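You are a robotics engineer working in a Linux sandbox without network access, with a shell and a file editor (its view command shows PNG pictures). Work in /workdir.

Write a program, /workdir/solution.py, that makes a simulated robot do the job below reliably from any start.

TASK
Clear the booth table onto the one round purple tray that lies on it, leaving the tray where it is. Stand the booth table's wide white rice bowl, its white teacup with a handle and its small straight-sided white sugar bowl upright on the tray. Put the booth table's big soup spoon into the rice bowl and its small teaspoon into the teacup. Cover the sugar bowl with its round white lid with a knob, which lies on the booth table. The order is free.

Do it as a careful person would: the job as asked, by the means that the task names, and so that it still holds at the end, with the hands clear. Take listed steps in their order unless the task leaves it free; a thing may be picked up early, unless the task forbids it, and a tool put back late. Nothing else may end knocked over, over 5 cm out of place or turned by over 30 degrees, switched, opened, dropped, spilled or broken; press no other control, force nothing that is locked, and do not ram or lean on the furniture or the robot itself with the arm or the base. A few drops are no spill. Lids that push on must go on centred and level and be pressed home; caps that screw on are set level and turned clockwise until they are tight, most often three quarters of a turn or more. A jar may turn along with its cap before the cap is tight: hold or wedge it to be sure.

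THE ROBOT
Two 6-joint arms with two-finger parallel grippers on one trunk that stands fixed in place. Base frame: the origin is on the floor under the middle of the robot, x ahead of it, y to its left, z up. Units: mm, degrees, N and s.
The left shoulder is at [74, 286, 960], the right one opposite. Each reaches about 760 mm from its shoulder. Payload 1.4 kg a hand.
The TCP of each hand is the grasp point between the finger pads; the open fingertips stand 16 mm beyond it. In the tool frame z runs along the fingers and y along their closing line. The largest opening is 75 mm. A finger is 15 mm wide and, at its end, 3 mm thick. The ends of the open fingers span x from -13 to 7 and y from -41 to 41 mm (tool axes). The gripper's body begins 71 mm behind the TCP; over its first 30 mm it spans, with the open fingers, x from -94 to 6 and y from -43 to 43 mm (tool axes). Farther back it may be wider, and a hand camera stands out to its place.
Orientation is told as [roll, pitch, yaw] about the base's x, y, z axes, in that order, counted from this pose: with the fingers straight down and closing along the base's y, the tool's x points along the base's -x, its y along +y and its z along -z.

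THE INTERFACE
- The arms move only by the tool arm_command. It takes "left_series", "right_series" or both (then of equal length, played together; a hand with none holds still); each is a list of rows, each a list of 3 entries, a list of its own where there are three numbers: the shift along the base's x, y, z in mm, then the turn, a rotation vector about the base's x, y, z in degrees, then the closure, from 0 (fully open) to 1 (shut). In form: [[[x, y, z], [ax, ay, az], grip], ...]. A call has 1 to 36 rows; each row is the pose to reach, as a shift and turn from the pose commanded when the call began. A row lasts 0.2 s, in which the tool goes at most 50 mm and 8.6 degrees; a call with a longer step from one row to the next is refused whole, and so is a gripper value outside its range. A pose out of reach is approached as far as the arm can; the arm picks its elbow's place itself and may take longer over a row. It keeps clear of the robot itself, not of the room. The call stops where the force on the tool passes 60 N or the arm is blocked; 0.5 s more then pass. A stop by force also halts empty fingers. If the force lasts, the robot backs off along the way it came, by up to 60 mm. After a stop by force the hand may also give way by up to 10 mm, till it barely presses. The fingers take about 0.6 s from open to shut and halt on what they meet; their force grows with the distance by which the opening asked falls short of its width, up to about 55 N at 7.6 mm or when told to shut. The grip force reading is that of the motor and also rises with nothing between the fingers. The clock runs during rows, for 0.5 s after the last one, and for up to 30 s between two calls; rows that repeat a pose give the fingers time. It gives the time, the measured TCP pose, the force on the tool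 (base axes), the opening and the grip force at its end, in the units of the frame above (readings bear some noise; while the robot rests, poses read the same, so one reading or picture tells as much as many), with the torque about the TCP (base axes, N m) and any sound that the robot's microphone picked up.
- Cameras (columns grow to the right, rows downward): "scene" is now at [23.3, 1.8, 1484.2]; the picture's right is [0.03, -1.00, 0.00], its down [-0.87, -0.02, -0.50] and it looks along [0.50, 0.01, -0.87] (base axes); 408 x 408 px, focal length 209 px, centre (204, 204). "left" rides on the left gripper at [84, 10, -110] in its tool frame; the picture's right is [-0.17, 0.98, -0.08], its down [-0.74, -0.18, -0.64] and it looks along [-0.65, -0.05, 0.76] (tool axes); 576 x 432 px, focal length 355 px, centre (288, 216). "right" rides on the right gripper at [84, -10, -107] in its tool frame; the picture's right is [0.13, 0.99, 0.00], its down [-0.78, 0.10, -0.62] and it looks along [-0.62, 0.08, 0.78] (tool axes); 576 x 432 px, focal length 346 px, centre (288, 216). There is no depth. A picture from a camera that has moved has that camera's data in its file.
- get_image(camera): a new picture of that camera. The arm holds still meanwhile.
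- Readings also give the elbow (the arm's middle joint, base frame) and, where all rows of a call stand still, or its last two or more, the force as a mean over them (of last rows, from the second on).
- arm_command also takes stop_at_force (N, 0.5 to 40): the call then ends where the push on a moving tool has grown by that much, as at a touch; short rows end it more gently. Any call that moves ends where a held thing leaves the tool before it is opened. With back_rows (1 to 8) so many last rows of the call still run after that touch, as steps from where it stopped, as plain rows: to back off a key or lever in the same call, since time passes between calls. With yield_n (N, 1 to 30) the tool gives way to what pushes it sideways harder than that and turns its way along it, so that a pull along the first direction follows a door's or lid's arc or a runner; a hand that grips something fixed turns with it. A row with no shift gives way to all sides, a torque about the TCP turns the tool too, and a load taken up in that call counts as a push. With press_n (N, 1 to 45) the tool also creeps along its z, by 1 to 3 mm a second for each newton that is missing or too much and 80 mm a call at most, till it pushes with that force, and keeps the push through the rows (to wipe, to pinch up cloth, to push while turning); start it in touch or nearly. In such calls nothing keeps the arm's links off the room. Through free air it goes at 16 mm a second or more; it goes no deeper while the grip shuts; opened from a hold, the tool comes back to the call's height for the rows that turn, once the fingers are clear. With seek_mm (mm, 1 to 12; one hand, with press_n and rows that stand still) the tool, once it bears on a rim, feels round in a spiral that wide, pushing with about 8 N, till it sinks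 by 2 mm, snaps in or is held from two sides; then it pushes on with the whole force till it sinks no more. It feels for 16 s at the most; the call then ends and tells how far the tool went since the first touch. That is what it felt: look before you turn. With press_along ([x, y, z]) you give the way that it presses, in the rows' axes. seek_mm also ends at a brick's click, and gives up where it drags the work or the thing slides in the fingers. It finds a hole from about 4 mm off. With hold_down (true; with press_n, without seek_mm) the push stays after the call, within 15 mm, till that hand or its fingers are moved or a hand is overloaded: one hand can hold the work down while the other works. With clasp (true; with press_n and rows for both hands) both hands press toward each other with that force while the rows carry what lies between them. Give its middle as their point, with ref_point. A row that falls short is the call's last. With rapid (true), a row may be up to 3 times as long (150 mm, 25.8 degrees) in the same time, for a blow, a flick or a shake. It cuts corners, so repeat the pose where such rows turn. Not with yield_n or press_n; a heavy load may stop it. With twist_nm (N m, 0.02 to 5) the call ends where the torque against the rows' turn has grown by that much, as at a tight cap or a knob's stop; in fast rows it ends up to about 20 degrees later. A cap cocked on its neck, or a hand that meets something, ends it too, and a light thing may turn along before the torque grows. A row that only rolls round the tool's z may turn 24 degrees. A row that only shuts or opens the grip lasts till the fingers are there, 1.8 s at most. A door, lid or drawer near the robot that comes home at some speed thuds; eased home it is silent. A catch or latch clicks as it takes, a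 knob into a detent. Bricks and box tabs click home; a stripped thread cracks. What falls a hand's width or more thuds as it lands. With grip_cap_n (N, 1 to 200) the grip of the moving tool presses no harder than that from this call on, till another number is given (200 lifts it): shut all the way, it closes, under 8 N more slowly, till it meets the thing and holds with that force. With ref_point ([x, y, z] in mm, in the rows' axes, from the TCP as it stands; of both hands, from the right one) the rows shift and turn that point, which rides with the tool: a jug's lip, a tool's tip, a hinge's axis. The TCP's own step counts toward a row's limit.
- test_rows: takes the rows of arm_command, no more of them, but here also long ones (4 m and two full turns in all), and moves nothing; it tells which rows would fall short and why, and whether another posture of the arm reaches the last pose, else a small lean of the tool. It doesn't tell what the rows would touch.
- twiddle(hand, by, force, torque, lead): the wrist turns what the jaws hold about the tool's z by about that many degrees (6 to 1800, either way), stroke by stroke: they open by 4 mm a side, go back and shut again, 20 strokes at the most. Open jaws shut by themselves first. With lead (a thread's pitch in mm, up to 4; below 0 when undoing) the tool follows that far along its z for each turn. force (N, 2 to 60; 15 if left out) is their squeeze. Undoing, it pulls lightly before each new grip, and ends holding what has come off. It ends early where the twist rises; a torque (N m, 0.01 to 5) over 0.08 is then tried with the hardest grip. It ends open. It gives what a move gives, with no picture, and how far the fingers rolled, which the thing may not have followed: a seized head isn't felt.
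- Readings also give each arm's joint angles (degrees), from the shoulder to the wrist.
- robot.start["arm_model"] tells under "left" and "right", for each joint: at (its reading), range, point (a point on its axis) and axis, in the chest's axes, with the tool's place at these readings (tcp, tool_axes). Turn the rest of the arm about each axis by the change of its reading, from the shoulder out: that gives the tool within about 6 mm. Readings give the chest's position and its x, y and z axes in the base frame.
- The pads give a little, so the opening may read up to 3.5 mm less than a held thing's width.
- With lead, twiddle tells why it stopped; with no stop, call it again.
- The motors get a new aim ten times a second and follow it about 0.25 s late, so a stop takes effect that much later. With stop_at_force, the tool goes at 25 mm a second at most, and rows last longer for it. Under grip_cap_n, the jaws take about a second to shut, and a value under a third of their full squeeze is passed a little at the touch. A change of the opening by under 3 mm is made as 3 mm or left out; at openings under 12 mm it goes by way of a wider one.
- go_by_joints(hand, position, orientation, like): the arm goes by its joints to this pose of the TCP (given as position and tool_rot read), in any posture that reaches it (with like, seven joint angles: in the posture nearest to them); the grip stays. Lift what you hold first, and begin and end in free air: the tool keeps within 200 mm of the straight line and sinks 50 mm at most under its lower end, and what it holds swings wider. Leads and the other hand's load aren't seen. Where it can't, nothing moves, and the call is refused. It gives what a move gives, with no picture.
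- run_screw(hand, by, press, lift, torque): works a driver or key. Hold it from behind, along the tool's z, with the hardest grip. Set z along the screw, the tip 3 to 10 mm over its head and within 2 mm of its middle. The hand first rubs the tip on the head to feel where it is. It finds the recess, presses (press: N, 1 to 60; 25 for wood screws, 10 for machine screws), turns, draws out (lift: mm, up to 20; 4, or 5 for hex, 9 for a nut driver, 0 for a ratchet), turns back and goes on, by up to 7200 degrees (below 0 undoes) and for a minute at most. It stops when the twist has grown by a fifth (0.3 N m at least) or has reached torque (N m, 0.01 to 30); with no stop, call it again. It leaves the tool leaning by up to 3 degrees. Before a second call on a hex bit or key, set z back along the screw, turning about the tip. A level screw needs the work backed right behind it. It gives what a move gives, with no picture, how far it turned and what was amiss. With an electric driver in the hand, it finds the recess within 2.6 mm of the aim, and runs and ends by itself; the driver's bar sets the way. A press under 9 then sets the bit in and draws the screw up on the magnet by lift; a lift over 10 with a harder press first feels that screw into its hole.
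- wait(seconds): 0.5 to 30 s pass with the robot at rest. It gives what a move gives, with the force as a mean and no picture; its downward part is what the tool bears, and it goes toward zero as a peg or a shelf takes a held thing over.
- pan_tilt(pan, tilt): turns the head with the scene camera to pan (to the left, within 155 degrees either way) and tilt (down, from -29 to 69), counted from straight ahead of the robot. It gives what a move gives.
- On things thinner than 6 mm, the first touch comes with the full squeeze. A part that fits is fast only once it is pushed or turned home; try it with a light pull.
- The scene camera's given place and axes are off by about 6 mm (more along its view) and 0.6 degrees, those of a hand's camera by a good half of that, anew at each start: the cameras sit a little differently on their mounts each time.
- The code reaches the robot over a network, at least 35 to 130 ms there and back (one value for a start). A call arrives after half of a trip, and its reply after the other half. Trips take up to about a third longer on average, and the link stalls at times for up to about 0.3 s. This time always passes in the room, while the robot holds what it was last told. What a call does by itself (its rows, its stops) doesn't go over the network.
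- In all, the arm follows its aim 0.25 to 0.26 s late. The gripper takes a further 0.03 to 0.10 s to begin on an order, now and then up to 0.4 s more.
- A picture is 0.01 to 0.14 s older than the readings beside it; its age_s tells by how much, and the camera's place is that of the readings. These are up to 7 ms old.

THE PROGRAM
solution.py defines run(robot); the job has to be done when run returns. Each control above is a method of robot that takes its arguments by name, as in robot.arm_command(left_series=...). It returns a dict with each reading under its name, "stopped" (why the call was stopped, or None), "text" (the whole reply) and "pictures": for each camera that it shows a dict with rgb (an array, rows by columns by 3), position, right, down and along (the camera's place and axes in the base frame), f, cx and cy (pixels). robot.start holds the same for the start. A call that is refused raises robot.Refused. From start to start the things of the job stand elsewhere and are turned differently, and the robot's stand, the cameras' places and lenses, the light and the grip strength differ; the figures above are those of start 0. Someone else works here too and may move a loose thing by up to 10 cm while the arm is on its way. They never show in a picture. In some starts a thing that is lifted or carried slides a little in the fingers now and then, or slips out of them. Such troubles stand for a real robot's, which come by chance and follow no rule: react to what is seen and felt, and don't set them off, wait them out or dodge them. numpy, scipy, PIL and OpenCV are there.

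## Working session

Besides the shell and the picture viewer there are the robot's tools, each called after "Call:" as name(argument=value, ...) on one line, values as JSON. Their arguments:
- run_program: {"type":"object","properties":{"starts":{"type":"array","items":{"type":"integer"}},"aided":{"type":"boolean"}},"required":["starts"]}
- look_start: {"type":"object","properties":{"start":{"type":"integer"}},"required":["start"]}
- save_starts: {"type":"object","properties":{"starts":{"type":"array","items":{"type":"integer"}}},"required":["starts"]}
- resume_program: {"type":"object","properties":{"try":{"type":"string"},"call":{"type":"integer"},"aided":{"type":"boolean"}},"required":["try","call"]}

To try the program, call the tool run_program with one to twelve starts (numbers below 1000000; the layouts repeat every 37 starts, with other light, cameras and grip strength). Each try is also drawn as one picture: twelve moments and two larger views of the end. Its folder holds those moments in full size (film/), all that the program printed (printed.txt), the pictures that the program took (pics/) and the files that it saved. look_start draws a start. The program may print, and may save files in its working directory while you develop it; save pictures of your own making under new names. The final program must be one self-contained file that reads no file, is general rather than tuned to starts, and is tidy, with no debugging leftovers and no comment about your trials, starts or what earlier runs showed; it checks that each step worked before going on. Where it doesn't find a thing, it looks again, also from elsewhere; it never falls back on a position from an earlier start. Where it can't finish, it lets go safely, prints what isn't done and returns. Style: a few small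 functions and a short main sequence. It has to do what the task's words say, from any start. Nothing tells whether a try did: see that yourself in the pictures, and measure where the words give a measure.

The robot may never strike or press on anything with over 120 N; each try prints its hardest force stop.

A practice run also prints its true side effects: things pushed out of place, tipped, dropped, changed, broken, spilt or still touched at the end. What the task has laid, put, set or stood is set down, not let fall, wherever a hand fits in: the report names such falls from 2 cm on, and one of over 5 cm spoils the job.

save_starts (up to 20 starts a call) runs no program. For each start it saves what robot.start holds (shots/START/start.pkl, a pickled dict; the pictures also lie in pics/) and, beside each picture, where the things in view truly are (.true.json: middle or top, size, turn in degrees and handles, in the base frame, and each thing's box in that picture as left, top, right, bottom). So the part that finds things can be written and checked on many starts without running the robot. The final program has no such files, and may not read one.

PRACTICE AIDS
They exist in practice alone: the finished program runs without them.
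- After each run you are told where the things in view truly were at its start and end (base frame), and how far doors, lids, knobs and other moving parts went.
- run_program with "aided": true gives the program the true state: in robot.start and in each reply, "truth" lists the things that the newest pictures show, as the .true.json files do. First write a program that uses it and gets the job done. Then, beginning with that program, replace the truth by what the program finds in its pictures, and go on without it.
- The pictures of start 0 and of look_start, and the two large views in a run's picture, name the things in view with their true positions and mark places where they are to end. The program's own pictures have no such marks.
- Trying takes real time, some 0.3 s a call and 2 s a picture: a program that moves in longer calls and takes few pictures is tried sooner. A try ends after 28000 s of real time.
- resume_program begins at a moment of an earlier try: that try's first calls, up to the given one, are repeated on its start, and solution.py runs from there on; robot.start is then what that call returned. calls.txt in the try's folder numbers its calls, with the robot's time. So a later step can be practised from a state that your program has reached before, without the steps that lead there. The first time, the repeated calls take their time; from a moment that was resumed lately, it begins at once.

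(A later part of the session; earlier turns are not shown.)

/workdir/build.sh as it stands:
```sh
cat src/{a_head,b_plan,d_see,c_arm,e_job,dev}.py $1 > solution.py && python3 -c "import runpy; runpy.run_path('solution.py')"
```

Call:
run_program(starts=[99,41,45,49,51,55], aided=true)

```text
start 99: the program ran to its end; ended at 387 s after 161 calls; force stops 0; side effects: none; picture: runs/024_start99/film.png
truly, at the start (base frame, mm): used rice bowl middle [523.0, -177.0, 789.0], turned 110.0 degrees; tray top [791.0, -78.0, 763.0], turned 131.0 degrees; used teacup middle [478.0, 80.0, 790.0], turned -24.0 degrees; sugar bowl middle [381.0, 8.0, 792.0], turned 39.0 degrees; sugar bowl lid middle [605.0, -337.0, 778.0], turned 39.0 degrees; used soup spoon middle [493.0, 211.0, 768.0], turned -37.0 degrees; teaspoon middle [391.0, 146.0, 766.0], turned 29.0 degrees; ordering sticker middle [605.0, -367.0, 759.0], turned -46.0 degrees
truly, at the end (base frame, mm): used rice bowl middle [695.0, 6.0, 793.0], turned 121.0 degrees; tray top [791.0, -78.0, 763.0], turned 131.0 degrees; used teacup middle [770.0, -189.0, 794.0], turned 16.0 degrees; sugar bowl middle [663.0, -128.0, 796.0], turned 51.0 degrees; sugar bowl lid middle [605.0, -337.0, 778.0], turned 39.0 degrees; used soup spoon middle [493.0, 211.0, 768.0], turned -37.0 degrees; teaspoon middle [391.0, 146.0, 766.0], turned 29.0 degrees; serving tray middle [791.0, -78.0, 773.0], turned 131.0 degrees; ordering sticker middle [605.0, -367.0, 759.0], turned -46.0 degrees; bamboo caddy middle [-35.0, 870.0, 779.0], turned 39.0 degrees
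22 Trouble: tipped on purpose sugar bowl
112 Trouble: tipped on purpose teacup
120 Trouble: no hand can move the teacup
real 485s

start 41: the program ran to its end; ended at 418 s after 172 calls; force stops 0; side effects: none; picture: runs/024_start41/film.png
truly, at the start (base frame, mm): used rice bowl middle [426.0, -157.0, 770.0], turned 37.0 degrees; tray top [727.0, -4.0, 744.0], turned 34.0 degrees; used teacup middle [277.0, 53.0, 771.0], turned -179.0 degrees; sugar bowl middle [378.0, 170.0, 773.0], turned 1.0 degrees; sugar bowl lid middle [594.0, -280.0, 759.0], turned 46.0 degrees; used soup spoon middle [591.0, 306.0, 749.0], turned -103.0 degrees; teaspoon middle [224.0, 247.0, 747.0], turned -146.0 degrees; ordering sticker middle [598.0, -310.0, 740.0], turned -38.0 degrees
truly, at the end (base frame, mm): used rice bowl middle [705.0, 123.0, 774.0], turned 8.0 degrees; tray top [727.0, -4.0, 744.0], turned 34.0 degrees; used teacup middle [604.0, 24.0, 775.0], turned 69.0 degrees; sugar bowl middle [647.0, -93.0, 777.0], turned -42.0 degrees; sugar bowl lid middle [594.0, -280.0, 759.0], turned 46.0 degrees; used soup spoon middle [591.0, 306.0, 749.0], turned -103.0 degrees; teaspoon middle [224.0, 247.0, 747.0], turned -146.0 degrees; serving tray middle [727.0, -4.0, 754.0], turned 34.0 degrees; food waste sticker middle [1021.0, 97.0, 740.0], turned -44.0 degrees
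22 Trouble: tipped on purpose teacup
77 Trouble: tipped on purpose sugar bowl
133 Trouble: tipped on purpose rice bowl
real 576s

start 45: the program ran to its end; ended at 396 s after 166 calls; force stops 0; side effects: none; picture: runs/024_start45/film.png
truly, at the start (base frame, mm): used rice bowl middle [471.0, -136.0, 773.0], turned -27.0 degrees; tray top [708.0, 77.0, 747.0], turned 50.0 degrees; used teacup middle [392.0, 168.0, 774.0], turned 163.0 degrees; sugar bowl middle [381.0, -37.0, 775.0], turned -76.0 degrees; sugar bowl lid middle [620.0, -225.0, 761.0], turned 50.0 degrees; used soup spoon middle [499.0, 368.0, 752.0], turned -165.0 degrees; teaspoon middle [214.0, 147.0, 750.0], turned 131.0 degrees
truly, at the end (base frame, mm): used rice bowl middle [708.0, 206.0, 777.0], turned -85.0 degrees; tray top [708.0, 77.0, 747.0], turned 50.0 degrees; used teacup middle [589.0, 100.0, 778.0], turned -145.0 degrees; sugar bowl middle [612.0, -6.0, 779.0], turned -19.0 degrees; sugar bowl lid middle [620.0, -225.0, 761.0], turned 50.0 degrees; used soup spoon middle [499.0, 368.0, 752.0], turned -165.0 degrees; teaspoon middle [214.0, 147.0, 750.0], turned 131.0 degrees; serving tray middle [708.0, 77.0, 757.0], turned 50.0 degrees; food waste sticker middle [1023.0, 177.0, 743.0], turned -40.0 degrees
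24 Trouble: tipped on purpose teacup
  !! 76 ["right hand out of reach, approached as far as the arm can: row 1 (row 1: the arm can't take that pose from this posture; short by 0.0 mm and 3.0 degrees)"]
77    stayed [-0.3  0.6 -0.5]
77 Trouble: the right arm stopped: it fell short
130 Trouble: tipped on purpose rice bowl
real 518s

start 49: the program ran to its end; ended at 267 s after 109 calls; force stops 0; side effects: none; picture: runs/024_start49/film.png
truly, at the start (base frame, mm): used rice bowl middle [466.0, -274.0, 788.0], turned 65.0 degrees; tray top [757.0, -111.0, 762.0], turned 44.0 degrees; used teacup middle [355.0, -21.0, 789.0], turned 2.0 degrees; sugar bowl middle [408.0, -132.0, 791.0], turned -29.0 degrees; sugar bowl lid middle [580.0, -374.0, 777.0], turned 39.0 degrees; used soup spoon middle [566.0, 243.0, 768.0], turned -93.0 degrees; teaspoon middle [302.0, 92.0, 765.0], turned 4.0 degrees; ordering sticker middle [581.0, -404.0, 759.0], turned -46.0 degrees
truly, at the end (base frame, mm): used rice bowl middle [677.0, -10.0, 792.0], turned 61.0 degrees; tray top [757.0, -111.0, 762.0], turned 44.0 degrees; used teacup middle [765.0, -232.0, 793.0], turned 27.0 degrees; sugar bowl middle [657.0, -143.0, 795.0], turned -106.0 degrees; sugar bowl lid middle [580.0, -374.0, 777.0], turned 39.0 degrees; used soup spoon middle [566.0, 243.0, 768.0], turned -93.0 degrees; teaspoon middle [302.0, 92.0, 765.0], turned 4.0 degrees; serving tray middle [757.0, -111.0, 773.0], turned 44.0 degrees; ordering sticker middle [581.0, -404.0, 759.0], turned -46.0 degrees
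21 Trouble: tipped on purpose sugar bowl
72 Trouble: tipped on purpose teacup
real 345s

start 51: the program ran to its end; ended at 480 s after 169 calls; force stops 0; side effects: sugar broken; sugar was dropped, not set down; sugar bowl was let fall 6085 cm into its place; picture: runs/024_start51/film.png
truly, at the start (base frame, mm): used rice bowl middle [418.0, 142.0, 780.0], turned 131.0 degrees; tray top [739.0, 16.0, 754.0], turned 31.0 degrees; used teacup middle [427.0, -72.0, 781.0], turned -41.0 degrees; sugar bowl middle [519.0, -167.0, 782.0], turned 121.0 degrees; sugar bowl lid middle [629.0, -281.0, 768.0], turned 46.0 degrees; used soup spoon middle [503.0, 343.0, 759.0], turned -110.0 degrees; teaspoon middle [309.0, 34.0, 757.0], turned 88.0 degrees
truly, at the end (base frame, mm): used rice bowl middle [710.0, -60.0, 784.0], turned 57.0 degrees; tray top [739.0, 16.0, 754.0], turned 31.0 degrees; used teacup middle [642.0, 54.0, 785.0], turned 8.0 degrees; sugar bowl middle [11845.0, 21218.0, -59975.0], turned 94.0 degrees; sugar bowl lid middle [629.0, -281.0, 768.0], turned 46.0 degrees; used soup spoon middle [503.0, 343.0, 759.0], turned -110.0 degrees; teaspoon middle [309.0, 34.0, 757.0], turned 88.0 degrees; serving tray middle [739.0, 16.0, 764.0], turned 31.0 degrees; ordering sticker middle [633.0, -311.0, 750.0], turned -39.0 degrees
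23 Trouble: tipped on purpose teacup
77 Trouble: tipped on purpose sugar bowl
  !! 81 ['heard: crash']
110 Trouble: the sugar bowl is nowhere to be seen
140 Trouble: the sugar bowl is nowhere to be seen
161 Trouble: tipped on purpose rice bowl
Not done: the sugar bowl is not on the tray.
real 557s

start 55: the program ran to its end; ended at 314 s after 122 calls; force stops 0; side effects: none; picture: runs/024_start55/film.png
truly, at the start (base frame, mm): used rice bowl middle [421.0, 233.0, 778.0], turned 151.0 degrees; tray top [732.0, 92.0, 752.0], turned 48.0 degrees; used teacup middle [401.0, 3.0, 779.0], turned 76.0 degrees; sugar bowl middle [504.0, -100.0, 780.0], turned -10.0 degrees; sugar bowl lid middle [626.0, -211.0, 766.0], turned 47.0 degrees; used soup spoon middle [471.0, 408.0, 757.0], turned -33.0 degrees; teaspoon middle [234.0, 339.0, 755.0], turned 13.0 degrees
truly, at the end (base frame, mm): used rice bowl middle [619.0, 52.0, 782.0], turned 155.0 degrees; tray top [732.0, 92.0, 752.0], turned 48.0 degrees; used teacup middle [717.0, -23.0, 783.0], turned 57.0 degrees; sugar bowl middle [676.0, 161.0, 784.0], turned -33.0 degrees; sugar bowl lid middle [626.0, -211.0, 766.0], turned 47.0 degrees; used soup spoon middle [471.0, 408.0, 757.0], turned -33.0 degrees; teaspoon middle [234.0, 339.0, 755.0], turned 13.0 degrees; serving tray middle [732.0, 92.0, 762.0], turned 48.0 degrees; ordering sticker middle [632.0, -241.0, 748.0], turned -37.0 degrees
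23 Trouble: tipped on purpose sugar bowl
82 Trouble: tipped on purpose teacup
real 395s
```

```bash
cd /workdir && for s in 99 41 45 49 51 55; do echo == $s; grep -E "lying|Trouble|gripped|MOVE" runs/024_start$s/trace.txt | cut -c1-175; done
```

```text
== 99
# 6 MOVE sugar bowl right 1.4  [-0.  8. 42.] [-0.  8. 42.]
#   17 gripped 7.3 sugar bowl 0.00 [376.3  19.8 798.4] yaw 0 tilt [0.3 0.3] ([379.0, 11.0, 794.0], 38.0, 5, [756.0, 832.0])
# 22 Trouble: tipped on purpose sugar bowl
# 30 MOVE sugar bowl right 1.6  [15.2  8.  42. ] [-0.  8. 42.]
#   41 gripped 7.5 sugar bowl 0.00 [399.1  33.6 799.8] yaw 0 tilt [-0.1  0.1] ([402.0, 25.0, 794.0], 78.0, 5, [756.0, 832.0])
# 62 MOVE rice bowl left 1.7  [-75.  11.  42.] [-60.  11.  42.]
#   74 gripped 9.0 rice bowl 0.00 [ 518.9 -187.4  797.4] yaw -0 tilt [-0. -0.] ([525.0, -179.0, 790.0], 108.0, 1, [758.0, 822.0])
# 95 MOVE teacup right 3.7  [ 4.5  7.  54. ] [-0.  7. 54.]
#   107 gripped 4.8 teacup 0.00 [464.3  94.5 809.5] yaw -26 tilt [-0.1 -0.3] ([479.0, 82.0, 790.0], -25.0, 0, [759.0, 822.0])
# 112 Trouble: tipped on purpose teacup
#   120 lying 0.46 teacup 0.72 [ 768.  -158.7  812.9] yaw 119 tilt [-52.1 -22.9] ([770.0, -157.0, 792.0], 45.0, 58, [718.0, 866.0])
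# 120 MOVE teacup left inf  [-55.  -29.1  30.9] [-90.  -7. -25.]
# 120 Trouble: no hand can move the teacup
#   128 lying 0.19 teacup 0.70 [ 764.6 -161.3  813. ] yaw 120 tilt [-51.8 -23.4] ([770.0, -157.0, 792.0], 45.0, 58, [718.0, 866.0])
# 128 MOVE teacup right 18.3  [ 33.4 -49.4  46.4] [-15.   7.  54.]
#   132 lying 0.24 teacup 0.62 [ 762.9 -161.1  811. ] yaw 120 tilt [-52.  -23.4] ([770.0, -157.0, 792.0], 45.0, 58, [718.0, 866.0])
#   141 gripped 5.3 teacup 0.00 [ 762.6 -156.8  812.7] yaw 124 tilt [-51.8 -23.9] ([768.0, -158.0, 793.0], 52.0, 55, [719.0, 867.0])
== 41
# 6 MOVE teacup left 0.5  [-57.  -7.  28.] [-0. -7. 28.]
#   17 gripped 4.8 teacup 0.00 [286.6  48.  771.8] yaw -178 tilt [0.3 0.3] ([278.0, 50.0, 771.0], -177.0, 0, [740.0, 803.0])
# 22 Trouble: tipped on purpose teacup
#   30 lying 0.15 teacup 0.72 [288.1  72.1 779.5] yaw -121 tilt [ 45.3 -31.8] ([279.0, 89.0, 769.0], 169.0, 58, [695.0, 843.0])
# 30 MOVE teacup right 0.8  [102.2 -38.3  62.2] [-0.  7. 28.]
#   35 lying 0.39 teacup 0.69 [282.  104.9 786.1] yaw -120 tilt [ 52.6 -29. ] ([279.0, 89.0, 769.0], 169.0, 58, [695.0, 843.0])
#   41 gripped 4.3 teacup 0.00 [284.7  94.8 788.7] yaw -174 tilt [ 52.4 -29.1] ([279.0, 87.0, 770.0], 171.0, 56, [697.0, 843.0])
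# 61 MOVE sugar bowl right 0.8  [30. -8. 35.] [30. -8. 35.]
#   72 gripped 6.6 sugar bowl 0.00 [384.7 194.7 781.5] yaw 0 tilt [ 0.1 -0.1] ([390.0, 184.0, 773.0], -7.0, 0, [740.0, 806.0])
# 77 Trouble: tipped on purpose sugar bowl
# 85 MOVE sugar bowl right 1.2  [45.3 -8.  42. ] [45. -8. 42.]
#   96 gripped 7.3 sugar bowl 0.00 [377.1 234.5 784.7] yaw 0 tilt [ 0.2 -0.4] ([383.0, 223.0, 773.0], -42.0, 2, [739.0, 808.0])
# 116 MOVE rice bowl left 1.3  [ 60. -11. -25.] [ 90. -11. -25.]
#   128 gripped 7.1 rice bowl 0.00 [ 429.4 -167.6  783.7] yaw -0 tilt [-1.4 -1.3] ([430.0, -161.0, 771.0], 39.0, 3, [738.0, 805.0])
# 133 Trouble: tipped on purpose rice bowl
# 141 MOVE rice bowl left 1.4  [-75.2  11.   35. ] [-75.  11.  35.]
#   152 gripped 8.8 rice bowl 0.00 [ 469.3 -132.1  774.9] yaw -0 tilt [ 0.3 -0.2] ([470.0, -130.0, 772.0], 7.0, 4, [736.0, 808.0])
== 45
# 6 MOVE teacup left 0.3  [-64.5  -7.   20. ] [-0. -7. 20.]
#   19 gripped 4.1 teacup 0.00 [406.9 163.7 769.1] yaw 154 tilt [0.1 0.3] ([393.0, 166.0, 778.0], 165.0, 6, [740.0, 817.0])
# 24 Trouble: tipped on purpose teacup
#   32 lying 0.17 teacup 0.72 [401.3 163.4 774.6] yaw -168 tilt [ 25.1 -55.3] ([391.0, 174.0, 772.0], 144.0, 58, [698.0, 846.0])
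# 32 MOVE teacup left 0.6  [-53.9  53.1  30.3] [-0. -7. 20.]
#   36 lying 0.40 teacup 0.68 [406.3 153.8 781.3] yaw -167 tilt [ 25.3 -52.1] ([391.0, 174.0, 772.0], 144.0, 58, [698.0, 846.0])
#   42 gripped 4.1 teacup 0.00 [401.5 164.3 784.2] yaw 150 tilt [ 25.2 -51.7] ([389.0, 172.0, 773.0], 147.0, 53, [700.0, 846.0])
# 61 MOVE sugar bowl right 0.8  [30.  8. 35.] [30.  8. 35.]
#   73 gripped 6.9 sugar bowl 0.00 [381.9 -39.3 772. ] yaw 0 tilt [-0.1  0.1] ([380.0, -36.0, 776.0], -75.0, 3, [741.0, 812.0])
# 77 Trouble: the right arm stopped: it fell short
#   85 lying 0.22 sugar bowl 0.73 [384.1 -18.6 786.3] yaw 120 tilt [-49.8 -25.1] ([388.0, -25.0, 783.0], 10.0, 60, [713.0, 853.0])
# 85 MOVE sugar bowl right 1.2  [ 34.  -63.6  29. ] [15. -8. 35.]
#   89 lying 0.36 sugar bowl 0.79 [381.6 -32.3 779. ] yaw 120 tilt [-51.3 -25. ] ([388.0, -25.0, 783.0], 10.0, 60, [713.0, 853.0])
#   95 gripped 6.7 sugar bowl 0.00 [390.2 -30.2 777.6] yaw 11 tilt [-51.1 -25. ] ([388.0, -25.0, 784.0], 9.0, 58, [714.0, 853.0])
# 113 MOVE rice bowl left 0.5  [ 60. -11. -12.] [105. -11. -12.]
#   125 gripped 6.0 rice bowl 0.00 [ 471.9 -154.2  780.6] yaw 0 tilt [-1.1 -1.3] ([478.0, -139.0, 774.0], -26.0, 3, [741.0, 807.0])
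# 130 Trouble: tipped on purpose rice bowl
# 138 MOVE rice bowl left 1.1  [-60.  11.  35.] [-75.  11.  35.]
#   148 gripped 9.9 rice bowl 0.00 [727.2 214.2 777.8] yaw 0 tilt [0.2 0. ] ([719.0, 223.0, 777.0], -68.0, 1, [746.0, 808.0])
== 49
# 6 MOVE sugar bowl right 0.8  [-0.  8. 35.] [-0.  8. 35.]
#   16 gripped 6.7 sugar bowl 0.00 [ 405.2 -128.3  791. ] yaw 0 tilt [0.  0.4] ([406.0, -131.0, 793.0], -32.0, 5, [756.0, 830.0])
# 21 Trouble: tipped on purpose sugar bowl
# 29 MOVE rice bowl right 1.4  [-30.  11.  42.] [-30.  11.  42.]
#   39 gripped 9.6 rice bowl 0.00 [ 471.5 -274.9  789.8] yaw -0 tilt [-0.2  0.3] ([471.0, -274.0, 789.0], 61.0, 2, [756.0, 822.0])
# 57 MOVE teacup right 2.8  [28.5  7.  48. ] [-15.   7.  48.]
#   67 gripped 5.9 teacup 0.00 [344.4 -13.8 796.3] yaw -0 tilt [ 0.9 -0.6] ([357.0, -21.0, 791.0], 5.0, 3, [756.0, 826.0])
# 72 Trouble: tipped on purpose teacup
#   80 lying 0.16 teacup 0.70 [360.5   5.1 797.9] yaw 121 tilt [-45.  -34.9] ([365.0, 8.0, 787.0], 62.0, 58, [713.0, 861.0])
# 80 MOVE teacup right 2.5  [ 32.7 -49.8  52.2] [-15.   7.  48.]
#   84 lying 0.22 teacup 0.62 [356.6   5.4 799.2] yaw 143 tilt [-43.  -36.6] ([365.0, 8.0, 787.0], 62.0, 58, [713.0, 861.0])
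#   90 gripped 5.5 teacup 0.00 [357.4   3.2 794.7] yaw 65 tilt [-43.1 -36.7] ([367.0, 7.0, 788.0], 65.0, 61, [714.0, 862.0])
== 51
# 6 MOVE teacup left 0.6  [19.5 -7.  28. ] [15. -7. 28.]
#   18 gripped 4.6 teacup 0.00 [420.8 -73.8 787.3] yaw -37 tilt [-0.1 -0.2] ([429.0, -73.0, 781.0], -39.0, 0, [749.0, 812.0])
# 23 Trouble: tipped on purpose teacup
#   31 lying 0.36 teacup 0.74 [614.1  26.6 794. ] yaw -144 tilt [ 37.3 -45.2] ([613.0, 21.0, 783.0], -73.0, 58, [709.0, 856.0])
# 31 MOVE teacup left 1.2  [-84.3  45.8   6.4] [15. -7. 35.]
#   35 lying 0.27 teacup 0.65 [614.   23.  798.6] yaw -144 tilt [ 36.1 -45.6] ([613.0, 21.0, 783.0], -73.0, 58, [709.0, 856.0])
#   44 gripped 4.2 teacup 0.00 [609.5  20.6 799.3] yaw -74 tilt [ 35.8 -45.9] ([617.0, 18.0, 784.0], -70.0, 57, [711.0, 856.0])
# 61 MOVE sugar bowl right 0.8  [15. -8. 35.] [15. -8. 35.]
#   72 gripped 6.8 sugar bowl 0.00 [ 519.4 -165.1  780.1] yaw 0 tilt [0.  0.2] ([517.0, -169.0, 782.0], 125.0, 0, [750.0, 815.0])
# 77 Trouble: tipped on purpose sugar bowl
# 110 Trouble: the sugar bowl is nowhere to be seen
# 140 Trouble: the sugar bowl is nowhere to be seen
# 146 MOVE rice bowl right 0.8  [ 60. -11.  35.] [ 60. -11.  35.]
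#   156 gripped 9.4 rice bowl 0.00 [414.4 146.  785.8] yaw 1 tilt [0.3 0.4] ([419.0, 145.0, 781.0], 136.0, 3, [748.0, 815.0])
# 161 Trouble: tipped on purpose rice bowl
== 55
# 6 MOVE sugar bowl left 0.8  [-45.   8.  35.] [-45.   8.  35.]
#   18 gripped 7.0 sugar bowl 0.00 [ 504.4 -112.7  791.2] yaw -0 tilt [-0.3  0.2] ([506.0, -100.0, 782.0], -8.0, 3, [746.0, 818.0])
# 23 Trouble: tipped on purpose sugar bowl
# 31 MOVE rice bowl left 0.3  [ 15. -11.  20.] [ 15. -11.  20.]
#   42 gripped 9.0 rice bowl 0.00 [422.1 234.9 779.7] yaw -0 tilt [-0.   0.1] ([425.0, 234.0, 779.0], 156.0, 2, [747.0, 811.0])
# 66 MOVE teacup right 3.4  [-3.  7. 54.] [-0.  7. 54.]
#   77 gripped 7.3 teacup 0.00 [405.7 -14.  770.1] yaw 69 tilt [ 0.6 -0.7] ([395.0, 2.0, 781.0], 88.0, 5, [745.0, 817.0])
# 82 Trouble: tipped on purpose teacup
#   92 lying 0.28 teacup 0.76 [412.   19.8 789.9] yaw -49 tilt [40.1 49.2] ([421.0, 23.0, 777.0], 33.0, 58, [703.0, 851.0])
# 92 MOVE teacup right 3.7  [-49.4  -4.7  -8.5] [-0.  7. 54.]
#   96 lying 0.16 teacup 0.72 [409.8  16.5 787.3] yaw -49 tilt [39.9 48.3] ([421.0, 23.0, 777.0], 33.0, 58, [703.0, 851.0])
#   104 gripped 5.3 teacup 0.00 [419.7  10.1 786.5] yaw 30 tilt [39.8 48.2] ([421.0, 22.0, 777.0], 32.0, 58, [703.0, 851.0])
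```

```bash
cd /workdir && cp -r src src_024 && bash build.sh
```

```text
(no output)
```

Call:
run_program(starts=[111,112,113,114,115,116,117,118,119,120,121,122], aided=true)

```text
start 111: the program did not end by itself; ended at 20 s after 6 calls; force stops 0; side effects: none; picture: runs/025_start111/film.png
truly, at the start (base frame, mm): used rice bowl middle [500.0, -204.0, 779.0], turned -30.0 degrees; tray top [746.0, -49.0, 753.0], turned 61.0 degrees; used teacup middle [350.0, -115.0, 780.0], turned 103.0 degrees; sugar bowl middle [444.0, 28.0, 782.0], turned 61.0 degrees; sugar bowl lid middle [596.0, -338.0, 768.0], turned 43.0 degrees; used soup spoon middle [543.0, 274.0, 759.0], turned -132.0 degrees; teaspoon middle [264.0, 190.0, 757.0], turned -174.0 degrees; ordering sticker middle [599.0, -369.0, 750.0], turned -42.0 degrees
truly, at the end (base frame, mm): used rice bowl middle [500.0, -204.0, 779.0], turned -30.0 degrees; tray top [746.0, -49.0, 753.0], turned 61.0 degrees; used teacup middle [350.0, -115.0, 780.0], turned 103.0 degrees; sugar bowl middle [444.0, 28.0, 782.0], turned 61.0 degrees; sugar bowl lid middle [596.0, -338.0, 768.0], turned 43.0 degrees; used soup spoon middle [543.0, 274.0, 759.0], turned -132.0 degrees; teaspoon middle [264.0, 190.0, 757.0], turned -174.0 degrees; ordering sticker middle [599.0, -369.0, 750.0], turned -42.0 degrees; serving tray middle [746.0, -49.0, 764.0], turned 61.0 degrees

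start 112: the program ran to its end; ended at 521 s after 238 calls; force stops 0; side effects: none; picture: runs/025_start112/film.png
truly, at the start (base frame, mm): used rice bowl middle [481.0, 14.0, 785.0], turned 119.0 degrees; tray top [726.0, -125.0, 759.0], turned 48.0 degrees; used teacup middle [370.0, -56.0, 786.0], turned 161.0 degrees; sugar bowl middle [474.0, -261.0, 787.0], turned -34.0 degrees; sugar bowl lid middle [582.0, -373.0, 773.0], turned 39.0 degrees; used soup spoon middle [438.0, 205.0, 764.0], turned -5.0 degrees; teaspoon middle [204.0, 51.0, 762.0], turned 5.0 degrees; ordering sticker middle [583.0, -404.0, 755.0], turned -46.0 degrees
truly, at the end (base frame, mm): used rice bowl middle [622.0, -53.0, 789.0], turned 91.0 degrees; tray top [726.0, -125.0, 759.0], turned 48.0 degrees; used teacup middle [741.0, -247.0, 790.0], turned 129.0 degrees; sugar bowl middle [625.0, -192.0, 791.0], turned -33.0 degrees; sugar bowl lid middle [625.0, -192.0, 835.0], turned 38.0 degrees; used soup spoon middle [591.0, -91.0, 812.0], turned 47.0 degrees; teaspoon middle [775.0, -239.0, 813.0], turned -142.0 degrees
126    lid gape 1.2 score 0.73 [2.4 0.3 0.6] [ 0.  0. 44.]
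real 822s

start 113: the program ran to its end; ended at 455 s after 213 calls; force stops 0; side effects: none; picture: runs/025_start113/film.png
truly, at the start (base frame, mm): used rice bowl middle [496.0, -242.0, 782.0], turned 135.0 degrees; tray top [772.0, -111.0, 756.0], turned 21.0 degrees; used teacup middle [342.0, -109.0, 783.0], turned -46.0 degrees; sugar bowl middle [411.0, 6.0, 785.0], turned 30.0 degrees; sugar bowl lid middle [599.0, -382.0, 771.0], turned 39.0 degrees; used soup spoon middle [606.0, 233.0, 761.0], turned 64.0 degrees; teaspoon middle [198.0, 188.0, 759.0], turned 153.0 degrees
truly, at the end (base frame, mm): used rice bowl middle [719.0, -3.0, 786.0], turned 146.0 degrees; tray top [772.0, -111.0, 756.0], turned 21.0 degrees; used teacup middle [732.0, -223.0, 787.0], turned 48.0 degrees; sugar bowl middle [654.0, -122.0, 789.0], turned 33.0 degrees; sugar bowl lid middle [654.0, -122.0, 832.0], turned 40.0 degrees; used soup spoon middle [679.0, -31.0, 809.0], turned 37.0 degrees; teaspoon middle [736.0, -261.0, 811.0], turned 110.0 degrees; toothpick holder middle [76.0, 804.0, 784.0], turned 39.0 degrees; bud vase middle [-131.0, 743.0, 821.0], turned 39.0 degrees; bamboo caddy middle [-42.0, 823.0, 772.0], turned 39.0 degrees
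134    lid gape 1.1 score 0.75 [0.6 2.  0. ] [ 0.  0. 43.]
real 728s

start 114: the program ran to its end; ended at 810 s after 394 calls; force stops 0; side effects: none; picture: runs/025_start114/film.png
truly, at the start (base frame, mm): used rice bowl middle [431.0, 197.0, 790.0], turned 12.0 degrees; tray top [753.0, 6.0, 764.0], turned 53.0 degrees; used teacup middle [329.0, 55.0, 791.0], turned 5.0 degrees; sugar bowl middle [524.0, -163.0, 792.0], turned -126.0 degrees; sugar bowl lid middle [636.0, -262.0, 778.0], turned 48.0 degrees; used soup spoon middle [504.0, 328.0, 769.0], turned 32.0 degrees; teaspoon middle [260.0, 193.0, 767.0], turned 17.0 degrees
truly, at the end (base frame, mm): used rice bowl middle [749.0, 135.0, 794.0], turned 43.0 degrees; tray top [753.0, 6.0, 764.0], turned 53.0 degrees; used teacup middle [637.0, 51.0, 795.0], turned 33.0 degrees; sugar bowl middle [666.0, -79.0, 796.0], turned -135.0 degrees; sugar bowl lid middle [667.0, -79.0, 840.0], turned 62.0 degrees; used soup spoon middle [739.0, 182.0, 817.0], turned -77.0 degrees; teaspoon middle [641.0, 17.0, 818.0], turned 117.0 degrees
119 Trouble: the sugar bowl is not where it should be
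161 Trouble: the sugar bowl is not where it should be
244    lid gape 3.0 score 0.72 [1.6 1.2 1.2] [ 1.  0. 44.]
300 Trouble: the teacup is not where it should be
real 1189s

start 115: the program ran to its end; ended at 511 s after 234 calls; force stops 0; side effects: none; picture: runs/025_start115/film.png
truly, at the start (base frame, mm): used rice bowl middle [426.0, -157.0, 770.0], turned 37.0 degrees; tray top [727.0, -4.0, 744.0], turned 34.0 degrees; used teacup middle [277.0, 53.0, 771.0], turned -179.0 degrees; sugar bowl middle [377.0, 170.0, 773.0], turned 1.0 degrees; sugar bowl lid middle [594.0, -279.0, 759.0], turned 46.0 degrees; used soup spoon middle [591.0, 307.0, 749.0], turned -103.0 degrees; teaspoon middle [224.0, 247.0, 747.0], turned -146.0 degrees; ordering sticker middle [599.0, -309.0, 740.0], turned -38.0 degrees
truly, at the end (base frame, mm): used rice bowl middle [698.0, 112.0, 774.0], turned 36.0 degrees; tray top [727.0, -4.0, 744.0], turned 34.0 degrees; used teacup middle [597.0, -5.0, 775.0], turned -118.0 degrees; sugar bowl middle [648.0, -89.0, 777.0], turned -47.0 degrees; sugar bowl lid middle [649.0, -90.0, 820.0], turned 47.0 degrees; used soup spoon middle [705.0, 160.0, 798.0], turned -94.0 degrees; teaspoon middle [629.0, 22.0, 799.0], turned -147.0 degrees
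44 Trouble: the sugar bowl is not where it should be
150    lid gape 2.5 score 0.73 [3.6 1.  0.6] [ 1. -1. 43.]
real 802s

start 116: the program ran to its end; ended at 547 s after 253 calls; force stops 0; side effects: none; picture: runs/025_start116/film.png
truly, at the start (base frame, mm): used rice bowl middle [451.0, -177.0, 775.0], turned -30.0 degrees; tray top [699.0, -25.0, 749.0], turned 43.0 degrees; used teacup middle [315.0, -88.0, 776.0], turned -102.0 degrees; sugar bowl middle [480.0, 162.0, 777.0], turned 38.0 degrees; sugar bowl lid middle [541.0, -281.0, 763.0], turned 42.0 degrees; used soup spoon middle [346.0, 320.0, 754.0], turned 152.0 degrees; teaspoon middle [262.0, 151.0, 752.0], turned -60.0 degrees; ordering sticker middle [543.0, -312.0, 745.0], turned -43.0 degrees
truly, at the end (base frame, mm): used rice bowl middle [649.0, 98.0, 779.0], turned 17.0 degrees; tray top [699.0, -25.0, 749.0], turned 43.0 degrees; used teacup middle [664.0, -147.0, 780.0], turned 12.0 degrees; sugar bowl middle [576.0, -39.0, 781.0], turned 36.0 degrees; sugar bowl lid middle [576.0, -40.0, 825.0], turned 42.0 degrees; used soup spoon middle [638.0, 51.0, 802.0], turned 76.0 degrees; teaspoon middle [673.0, -124.0, 804.0], turned -119.0 degrees
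136    lid gape 0.5 score 0.72 [ 1.   0.8 -1. ] [ 0. -1. 44.]
real 863s

start 117: the program ran to its end; ended at 714 s after 310 calls; force stops 0; side effects: none; picture: runs/025_start117/film.png
truly, at the start (base frame, mm): used rice bowl middle [392.0, -172.0, 771.0], turned 0.0 degrees; tray top [666.0, -11.0, 745.0], turned 52.0 degrees; used teacup middle [340.0, -59.0, 772.0], turned 38.0 degrees; sugar bowl middle [316.0, 105.0, 774.0], turned 149.0 degrees; sugar bowl lid middle [518.0, -284.0, 760.0], turned 43.0 degrees; used soup spoon middle [357.0, 298.0, 750.0], turned -67.0 degrees; teaspoon middle [223.0, 200.0, 748.0], turned 7.0 degrees; ordering sticker middle [521.0, -314.0, 741.0], turned -41.0 degrees
truly, at the end (base frame, mm): used rice bowl middle [680.0, -136.0, 775.0], turned -12.0 degrees; tray top [666.0, -11.0, 745.0], turned 52.0 degrees; used teacup middle [603.0, 91.0, 776.0], turned 64.0 degrees; sugar bowl middle [547.0, -36.0, 778.0], turned 150.0 degrees; sugar bowl lid middle [547.0, -37.0, 821.0], turned 44.0 degrees; used soup spoon middle [705.0, -178.0, 799.0], turned 124.0 degrees; teaspoon middle [609.0, 51.0, 800.0], turned 109.0 degrees
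139    lid gape 0.0 score 0.65 [ 0.7  2.3 -1.2] [ 0. -1. 43.]
152 Trouble: the teaspoon is not where it should be
real 1122s

start 118: the program ran to its end; ended at 593 s after 261 calls; force stops 0; side effects: none; picture: runs/025_start118/film.png
truly, at the start (base frame, mm): used rice bowl middle [418.0, -265.0, 786.0], turned 38.0 degrees; tray top [703.0, -99.0, 760.0], turned 24.0 degrees; used teacup middle [435.0, 142.0, 787.0], turned 140.0 degrees; sugar bowl middle [315.0, -17.0, 789.0], turned 39.0 degrees; sugar bowl lid middle [527.0, -373.0, 775.0], turned 38.0 degrees; used soup spoon middle [599.0, 149.0, 765.0], turned 29.0 degrees; teaspoon middle [214.0, 74.0, 763.0], turned 30.0 degrees; ordering sticker middle [527.0, -404.0, 756.0], turned -46.0 degrees
truly, at the end (base frame, mm): used rice bowl middle [633.0, 22.0, 790.0], turned 52.0 degrees; tray top [703.0, -99.0, 760.0], turned 24.0 degrees; used teacup middle [687.0, -212.0, 791.0], turned 84.0 degrees; sugar bowl middle [576.0, -137.0, 793.0], turned -1.0 degrees; sugar bowl lid middle [576.0, -138.0, 836.0], turned 39.0 degrees; used soup spoon middle [613.0, -23.0, 813.0], turned 65.0 degrees; teaspoon middle [712.0, -206.0, 814.0], turned -144.0 degrees
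139    lid gape -0.8 score 0.68 [ 1.5  0.6 -2.2] [ 0. -1. 43.]
175 Trouble: the teaspoon is not where it should be
real 907s

start 119: the program ran to its end; ended at 557 s after 265 calls; force stops 0; side effects: none; picture: runs/025_start119/film.png
truly, at the start (base frame, mm): used rice bowl middle [471.0, -136.0, 773.0], turned -27.0 degrees; tray top [708.0, 77.0, 747.0], turned 50.0 degrees; used teacup middle [392.0, 168.0, 774.0], turned 163.0 degrees; sugar bowl middle [381.0, -37.0, 775.0], turned -76.0 degrees; sugar bowl lid middle [620.0, -225.0, 761.0], turned 50.0 degrees; used soup spoon middle [499.0, 368.0, 752.0], turned -165.0 degrees; teaspoon middle [214.0, 147.0, 750.0], turned 131.0 degrees
truly, at the end (base frame, mm): used rice bowl middle [710.0, 209.0, 777.0], turned 20.0 degrees; tray top [708.0, 77.0, 747.0], turned 50.0 degrees; used teacup middle [596.0, 103.0, 778.0], turned -127.0 degrees; sugar bowl middle [609.0, -10.0, 779.0], turned -60.0 degrees; sugar bowl lid middle [610.0, -10.0, 823.0], turned 53.0 degrees; used soup spoon middle [738.0, 249.0, 800.0], turned -123.0 degrees; teaspoon middle [605.0, 82.0, 801.0], turned 96.0 degrees
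119 Trouble: the sugar bowl is not where it should be
181    lid gape 2.6 score 0.71 [4.1 0.6 0.6] [ 1.  0. 44.]
real 841s

start 120: the program ran to its end; ended at 570 s after 259 calls; force stops 0; side effects: none; picture: runs/025_start120/film.png
truly, at the start (base frame, mm): used rice bowl middle [631.0, 247.0, 785.0], turned 89.0 degrees; tray top [653.0, 551.0, 759.0], turned 78.0 degrees; used teacup middle [475.0, 266.0, 786.0], turned 47.0 degrees; sugar bowl middle [310.0, 340.0, 788.0], turned -12.0 degrees; sugar bowl lid middle [762.0, 273.0, 774.0], turned 95.0 degrees; used soup spoon middle [310.0, 215.0, 764.0], turned 173.0 degrees
truly, at the end (base frame, mm): used rice bowl middle [573.0, 656.0, 789.0], turned 136.0 degrees; tray top [653.0, 551.0, 759.0], turned 78.0 degrees; used teacup middle [649.0, 432.0, 790.0], turned 44.0 degrees; sugar bowl middle [534.0, 503.0, 792.0], turned -3.0 degrees; sugar bowl lid middle [534.0, 502.0, 835.0], turned 99.0 degrees; used soup spoon middle [610.0, 625.0, 813.0], turned 137.0 degrees; teaspoon middle [646.0, 455.0, 814.0], turned -93.0 degrees; toothpick holder lid middle [-514.0, 498.0, 820.0], turned 95.0 degrees; toothpick holder middle [-514.0, 498.0, 787.0], turned 95.0 degrees
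  !! 110 ['stopped in row 7 (left hand): the held thing left the tool; the commanded pose is now the measured one']
111    stayed [-0.1  0.   0. ]
111 Trouble: the left arm stopped: stopped in row 7 (left hand): the held thing left the tool; the commanded pose is now the measured one
148    lid gape 0.7 score 0.71 [ 3.7  1.5 -0.2] [ 0. -1. 43.]
  !! 210 ['stopped in row 6 (left hand): the held thing left the tool; the commanded pose is now the measured one']
211    stayed [-0.1 -0.2 -0.1]
211 Trouble: the left arm stopped: stopped in row 6 (left hand): the held thing left the tool; the commanded pose is now the measured one
real 894s

start 121: the program ran to its end; ended at 556 s after 245 calls; force stops 0; side effects: none; picture: runs/025_start121/film.png
truly, at the start (base frame, mm): used rice bowl middle [446.0, -183.0, 783.0], turned -113.0 degrees; tray top [709.0, -40.0, 757.0], turned 50.0 degrees; used teacup middle [450.0, 171.0, 784.0], turned -91.0 degrees; sugar bowl middle [319.0, 57.0, 785.0], turned 56.0 degrees; sugar bowl lid middle [559.0, -287.0, 771.0], turned 38.0 degrees; used soup spoon middle [540.0, 363.0, 762.0], turned 136.0 degrees; teaspoon middle [192.0, 201.0, 760.0], turned -6.0 degrees; ordering sticker middle [559.0, -317.0, 753.0], turned -46.0 degrees
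truly, at the end (base frame, mm): used rice bowl middle [591.0, 6.0, 787.0], turned -115.0 degrees; tray top [709.0, -40.0, 757.0], turned 50.0 degrees; used teacup middle [719.0, 66.0, 788.0], turned -93.0 degrees; sugar bowl middle [631.0, -142.0, 789.0], turned 24.0 degrees; sugar bowl lid middle [631.0, -143.0, 833.0], turned 38.0 degrees; used soup spoon middle [595.0, -43.0, 810.0], turned 96.0 degrees; bamboo caddy middle [-77.0, 922.0, 773.0], turned 38.0 degrees
131    lid gape 2.4 score 0.73 [2.1 1.1 0. ] [ 0. -1. 44.]
real 870s

start 122: the program ran to its end; ended at 565 s after 263 calls; force stops 0; side effects: none; picture: runs/025_start122/film.png
truly, at the start (base frame, mm): used rice bowl middle [508.0, -192.0, 771.0], turned 62.0 degrees; tray top [733.0, -8.0, 745.0], turned 43.0 degrees; used teacup middle [374.0, -90.0, 772.0], turned 107.0 degrees; sugar bowl middle [417.0, 156.0, 773.0], turned -12.0 degrees; sugar bowl lid middle [595.0, -273.0, 759.0], turned 44.0 degrees; used soup spoon middle [496.0, 378.0, 750.0], turned 164.0 degrees; teaspoon middle [305.0, 203.0, 748.0], turned -106.0 degrees; ordering sticker middle [598.0, -303.0, 741.0], turned -40.0 degrees
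truly, at the end (base frame, mm): used rice bowl middle [611.0, 27.0, 775.0], turned 64.0 degrees; tray top [733.0, -8.0, 745.0], turned 43.0 degrees; used teacup middle [717.0, 125.0, 776.0], turned 167.0 degrees; sugar bowl middle [652.0, -115.0, 777.0], turned -14.0 degrees; sugar bowl lid middle [652.0, -115.0, 821.0], turned 43.0 degrees; used soup spoon middle [659.0, 35.0, 798.0], turned -167.0 degrees; teaspoon middle [740.0, 93.0, 799.0], turned 111.0 degrees
141    lid gape 6.1 score 0.75 [ 4.3 -0.4  4.2] [ 3.  0. 49.]
141 Trouble: the lid does not lie in the sugar bowl's rim
183    lid gape 2.5 score 0.75 [-0.5 -0.8 -0.2] [ 0.  0. 44.]
real 848s
```

```bash
cd /workdir; ls runs/025_start111; cat runs/025_start111/printed.txt; tail -3 runs/025_start111/trace.txt | cut -c1-200; dmesg 2>/dev/null | tail -5; cat /sys/fs/cgroup/memory.events 2>/dev/null; free -m; for s in 114 115 117 118 119; do echo == $s; grep -B3 "Trouble" runs/025_start$s/trace.txt | grep -v " mount " | cut -c1-175; done
```

```text
calls.txt
film
film.png
pics
printed.txt
solution.py
trace.txt
#   4 survey soup spoon 0.64 [558.1 282.4 744.3] yaw -135 tilt [0. 0.] ([543.0, 274.0, 759.0], -132.0, 0, [749.0, 768.0])
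5 19.9 r 24 [ 160.9  533.1 -121.4] [347.7, -114.6, 954.8] [-9.8, 19.4, 101.1] F [0.3, 0.6, -1.1] w 75.0 0.0 
6 image right 
               total        used        free      shared  buff/cache   available
Mem:            3984         311        3737          13         120        3672
Swap:              0           0           0
== 114
#   119 held lid 0.60 [698.1 -67.4 863.1] yaw 0 tilt [ 0.9 -0.7] ([697.0, -71.0, 851.0], 49.0, 2, [832.0, 871.0])
#   119 observe sugar bowl 0.17 [704.4 -69.6 798.2] yaw -0 tilt [ 1.1 -0.4] ([665.0, -79.0, 796.0], -134.0, 0, [764.0, 829.0])
# 119 Trouble: the sugar bowl is not where it should be
--
#   161 held lid 0.53 [684.7 -65.3 867.3] yaw 0 tilt [ 3.1 -1.2] ([686.0, -68.0, 856.0], 46.0, 2, [836.0, 876.0])
#   161 observe sugar bowl 0.28 [689.9 -64.  798.4] yaw -0 tilt [ 3.4 -0.5] ([665.0, -79.0, 796.0], -134.0, 0, [764.0, 829.0])
# 161 Trouble: the sugar bowl is not where it should be
--
300 image left 
#   300 observe teacup 0.33 [635.4  73.9 833.6] yaw 33 tilt [-0.  -1.7] ([637.0, 50.0, 795.0], 33.0, 0, [764.0, 826.0])
# 300 Trouble: the teacup is not where it should be
== 115
44 image right 
#   44 observe sugar bowl 0.20 [349.  208.  769.5] yaw 0 tilt [2.5 0.1] ([363.0, 114.0, 773.0], 2.0, 0, [740.0, 805.0])
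# 44 Trouble: the sugar bowl is not where it should be
== 117
152 image left 
#   152 observe teaspoon 0.15 [237.4 195.9 745. ] yaw 17 tilt [-0.  0.] ([180.0, 241.0, 748.0], -3.0, 13, [738.0, 759.0])
# 152 Trouble: the teaspoon is not where it should be
== 118
175 image right 
#   175 observe teaspoon 0.36 [265.  111.8 760.9] yaw -90 tilt [-2.1 -0. ] ([282.0, 89.0, 763.0], -88.0, 0, [756.0, 770.0])
# 175 Trouble: the teaspoon is not where it should be
== 119
#   119 held lid 0.67 [616.6  -4.4 830.8] yaw 0 tilt [-1.  -3.1] ([615.0, -3.0, 832.0], 51.0, 7, [807.0, 856.0])
#   119 observe sugar bowl 0.26 [629.8  -6.  759.3] yaw 0 tilt [-1.3 -2.9] ([610.0, -7.0, 779.0], -62.0, 0, [747.0, 812.0])
# 119 Trouble: the sugar bowl is not where it should be
```

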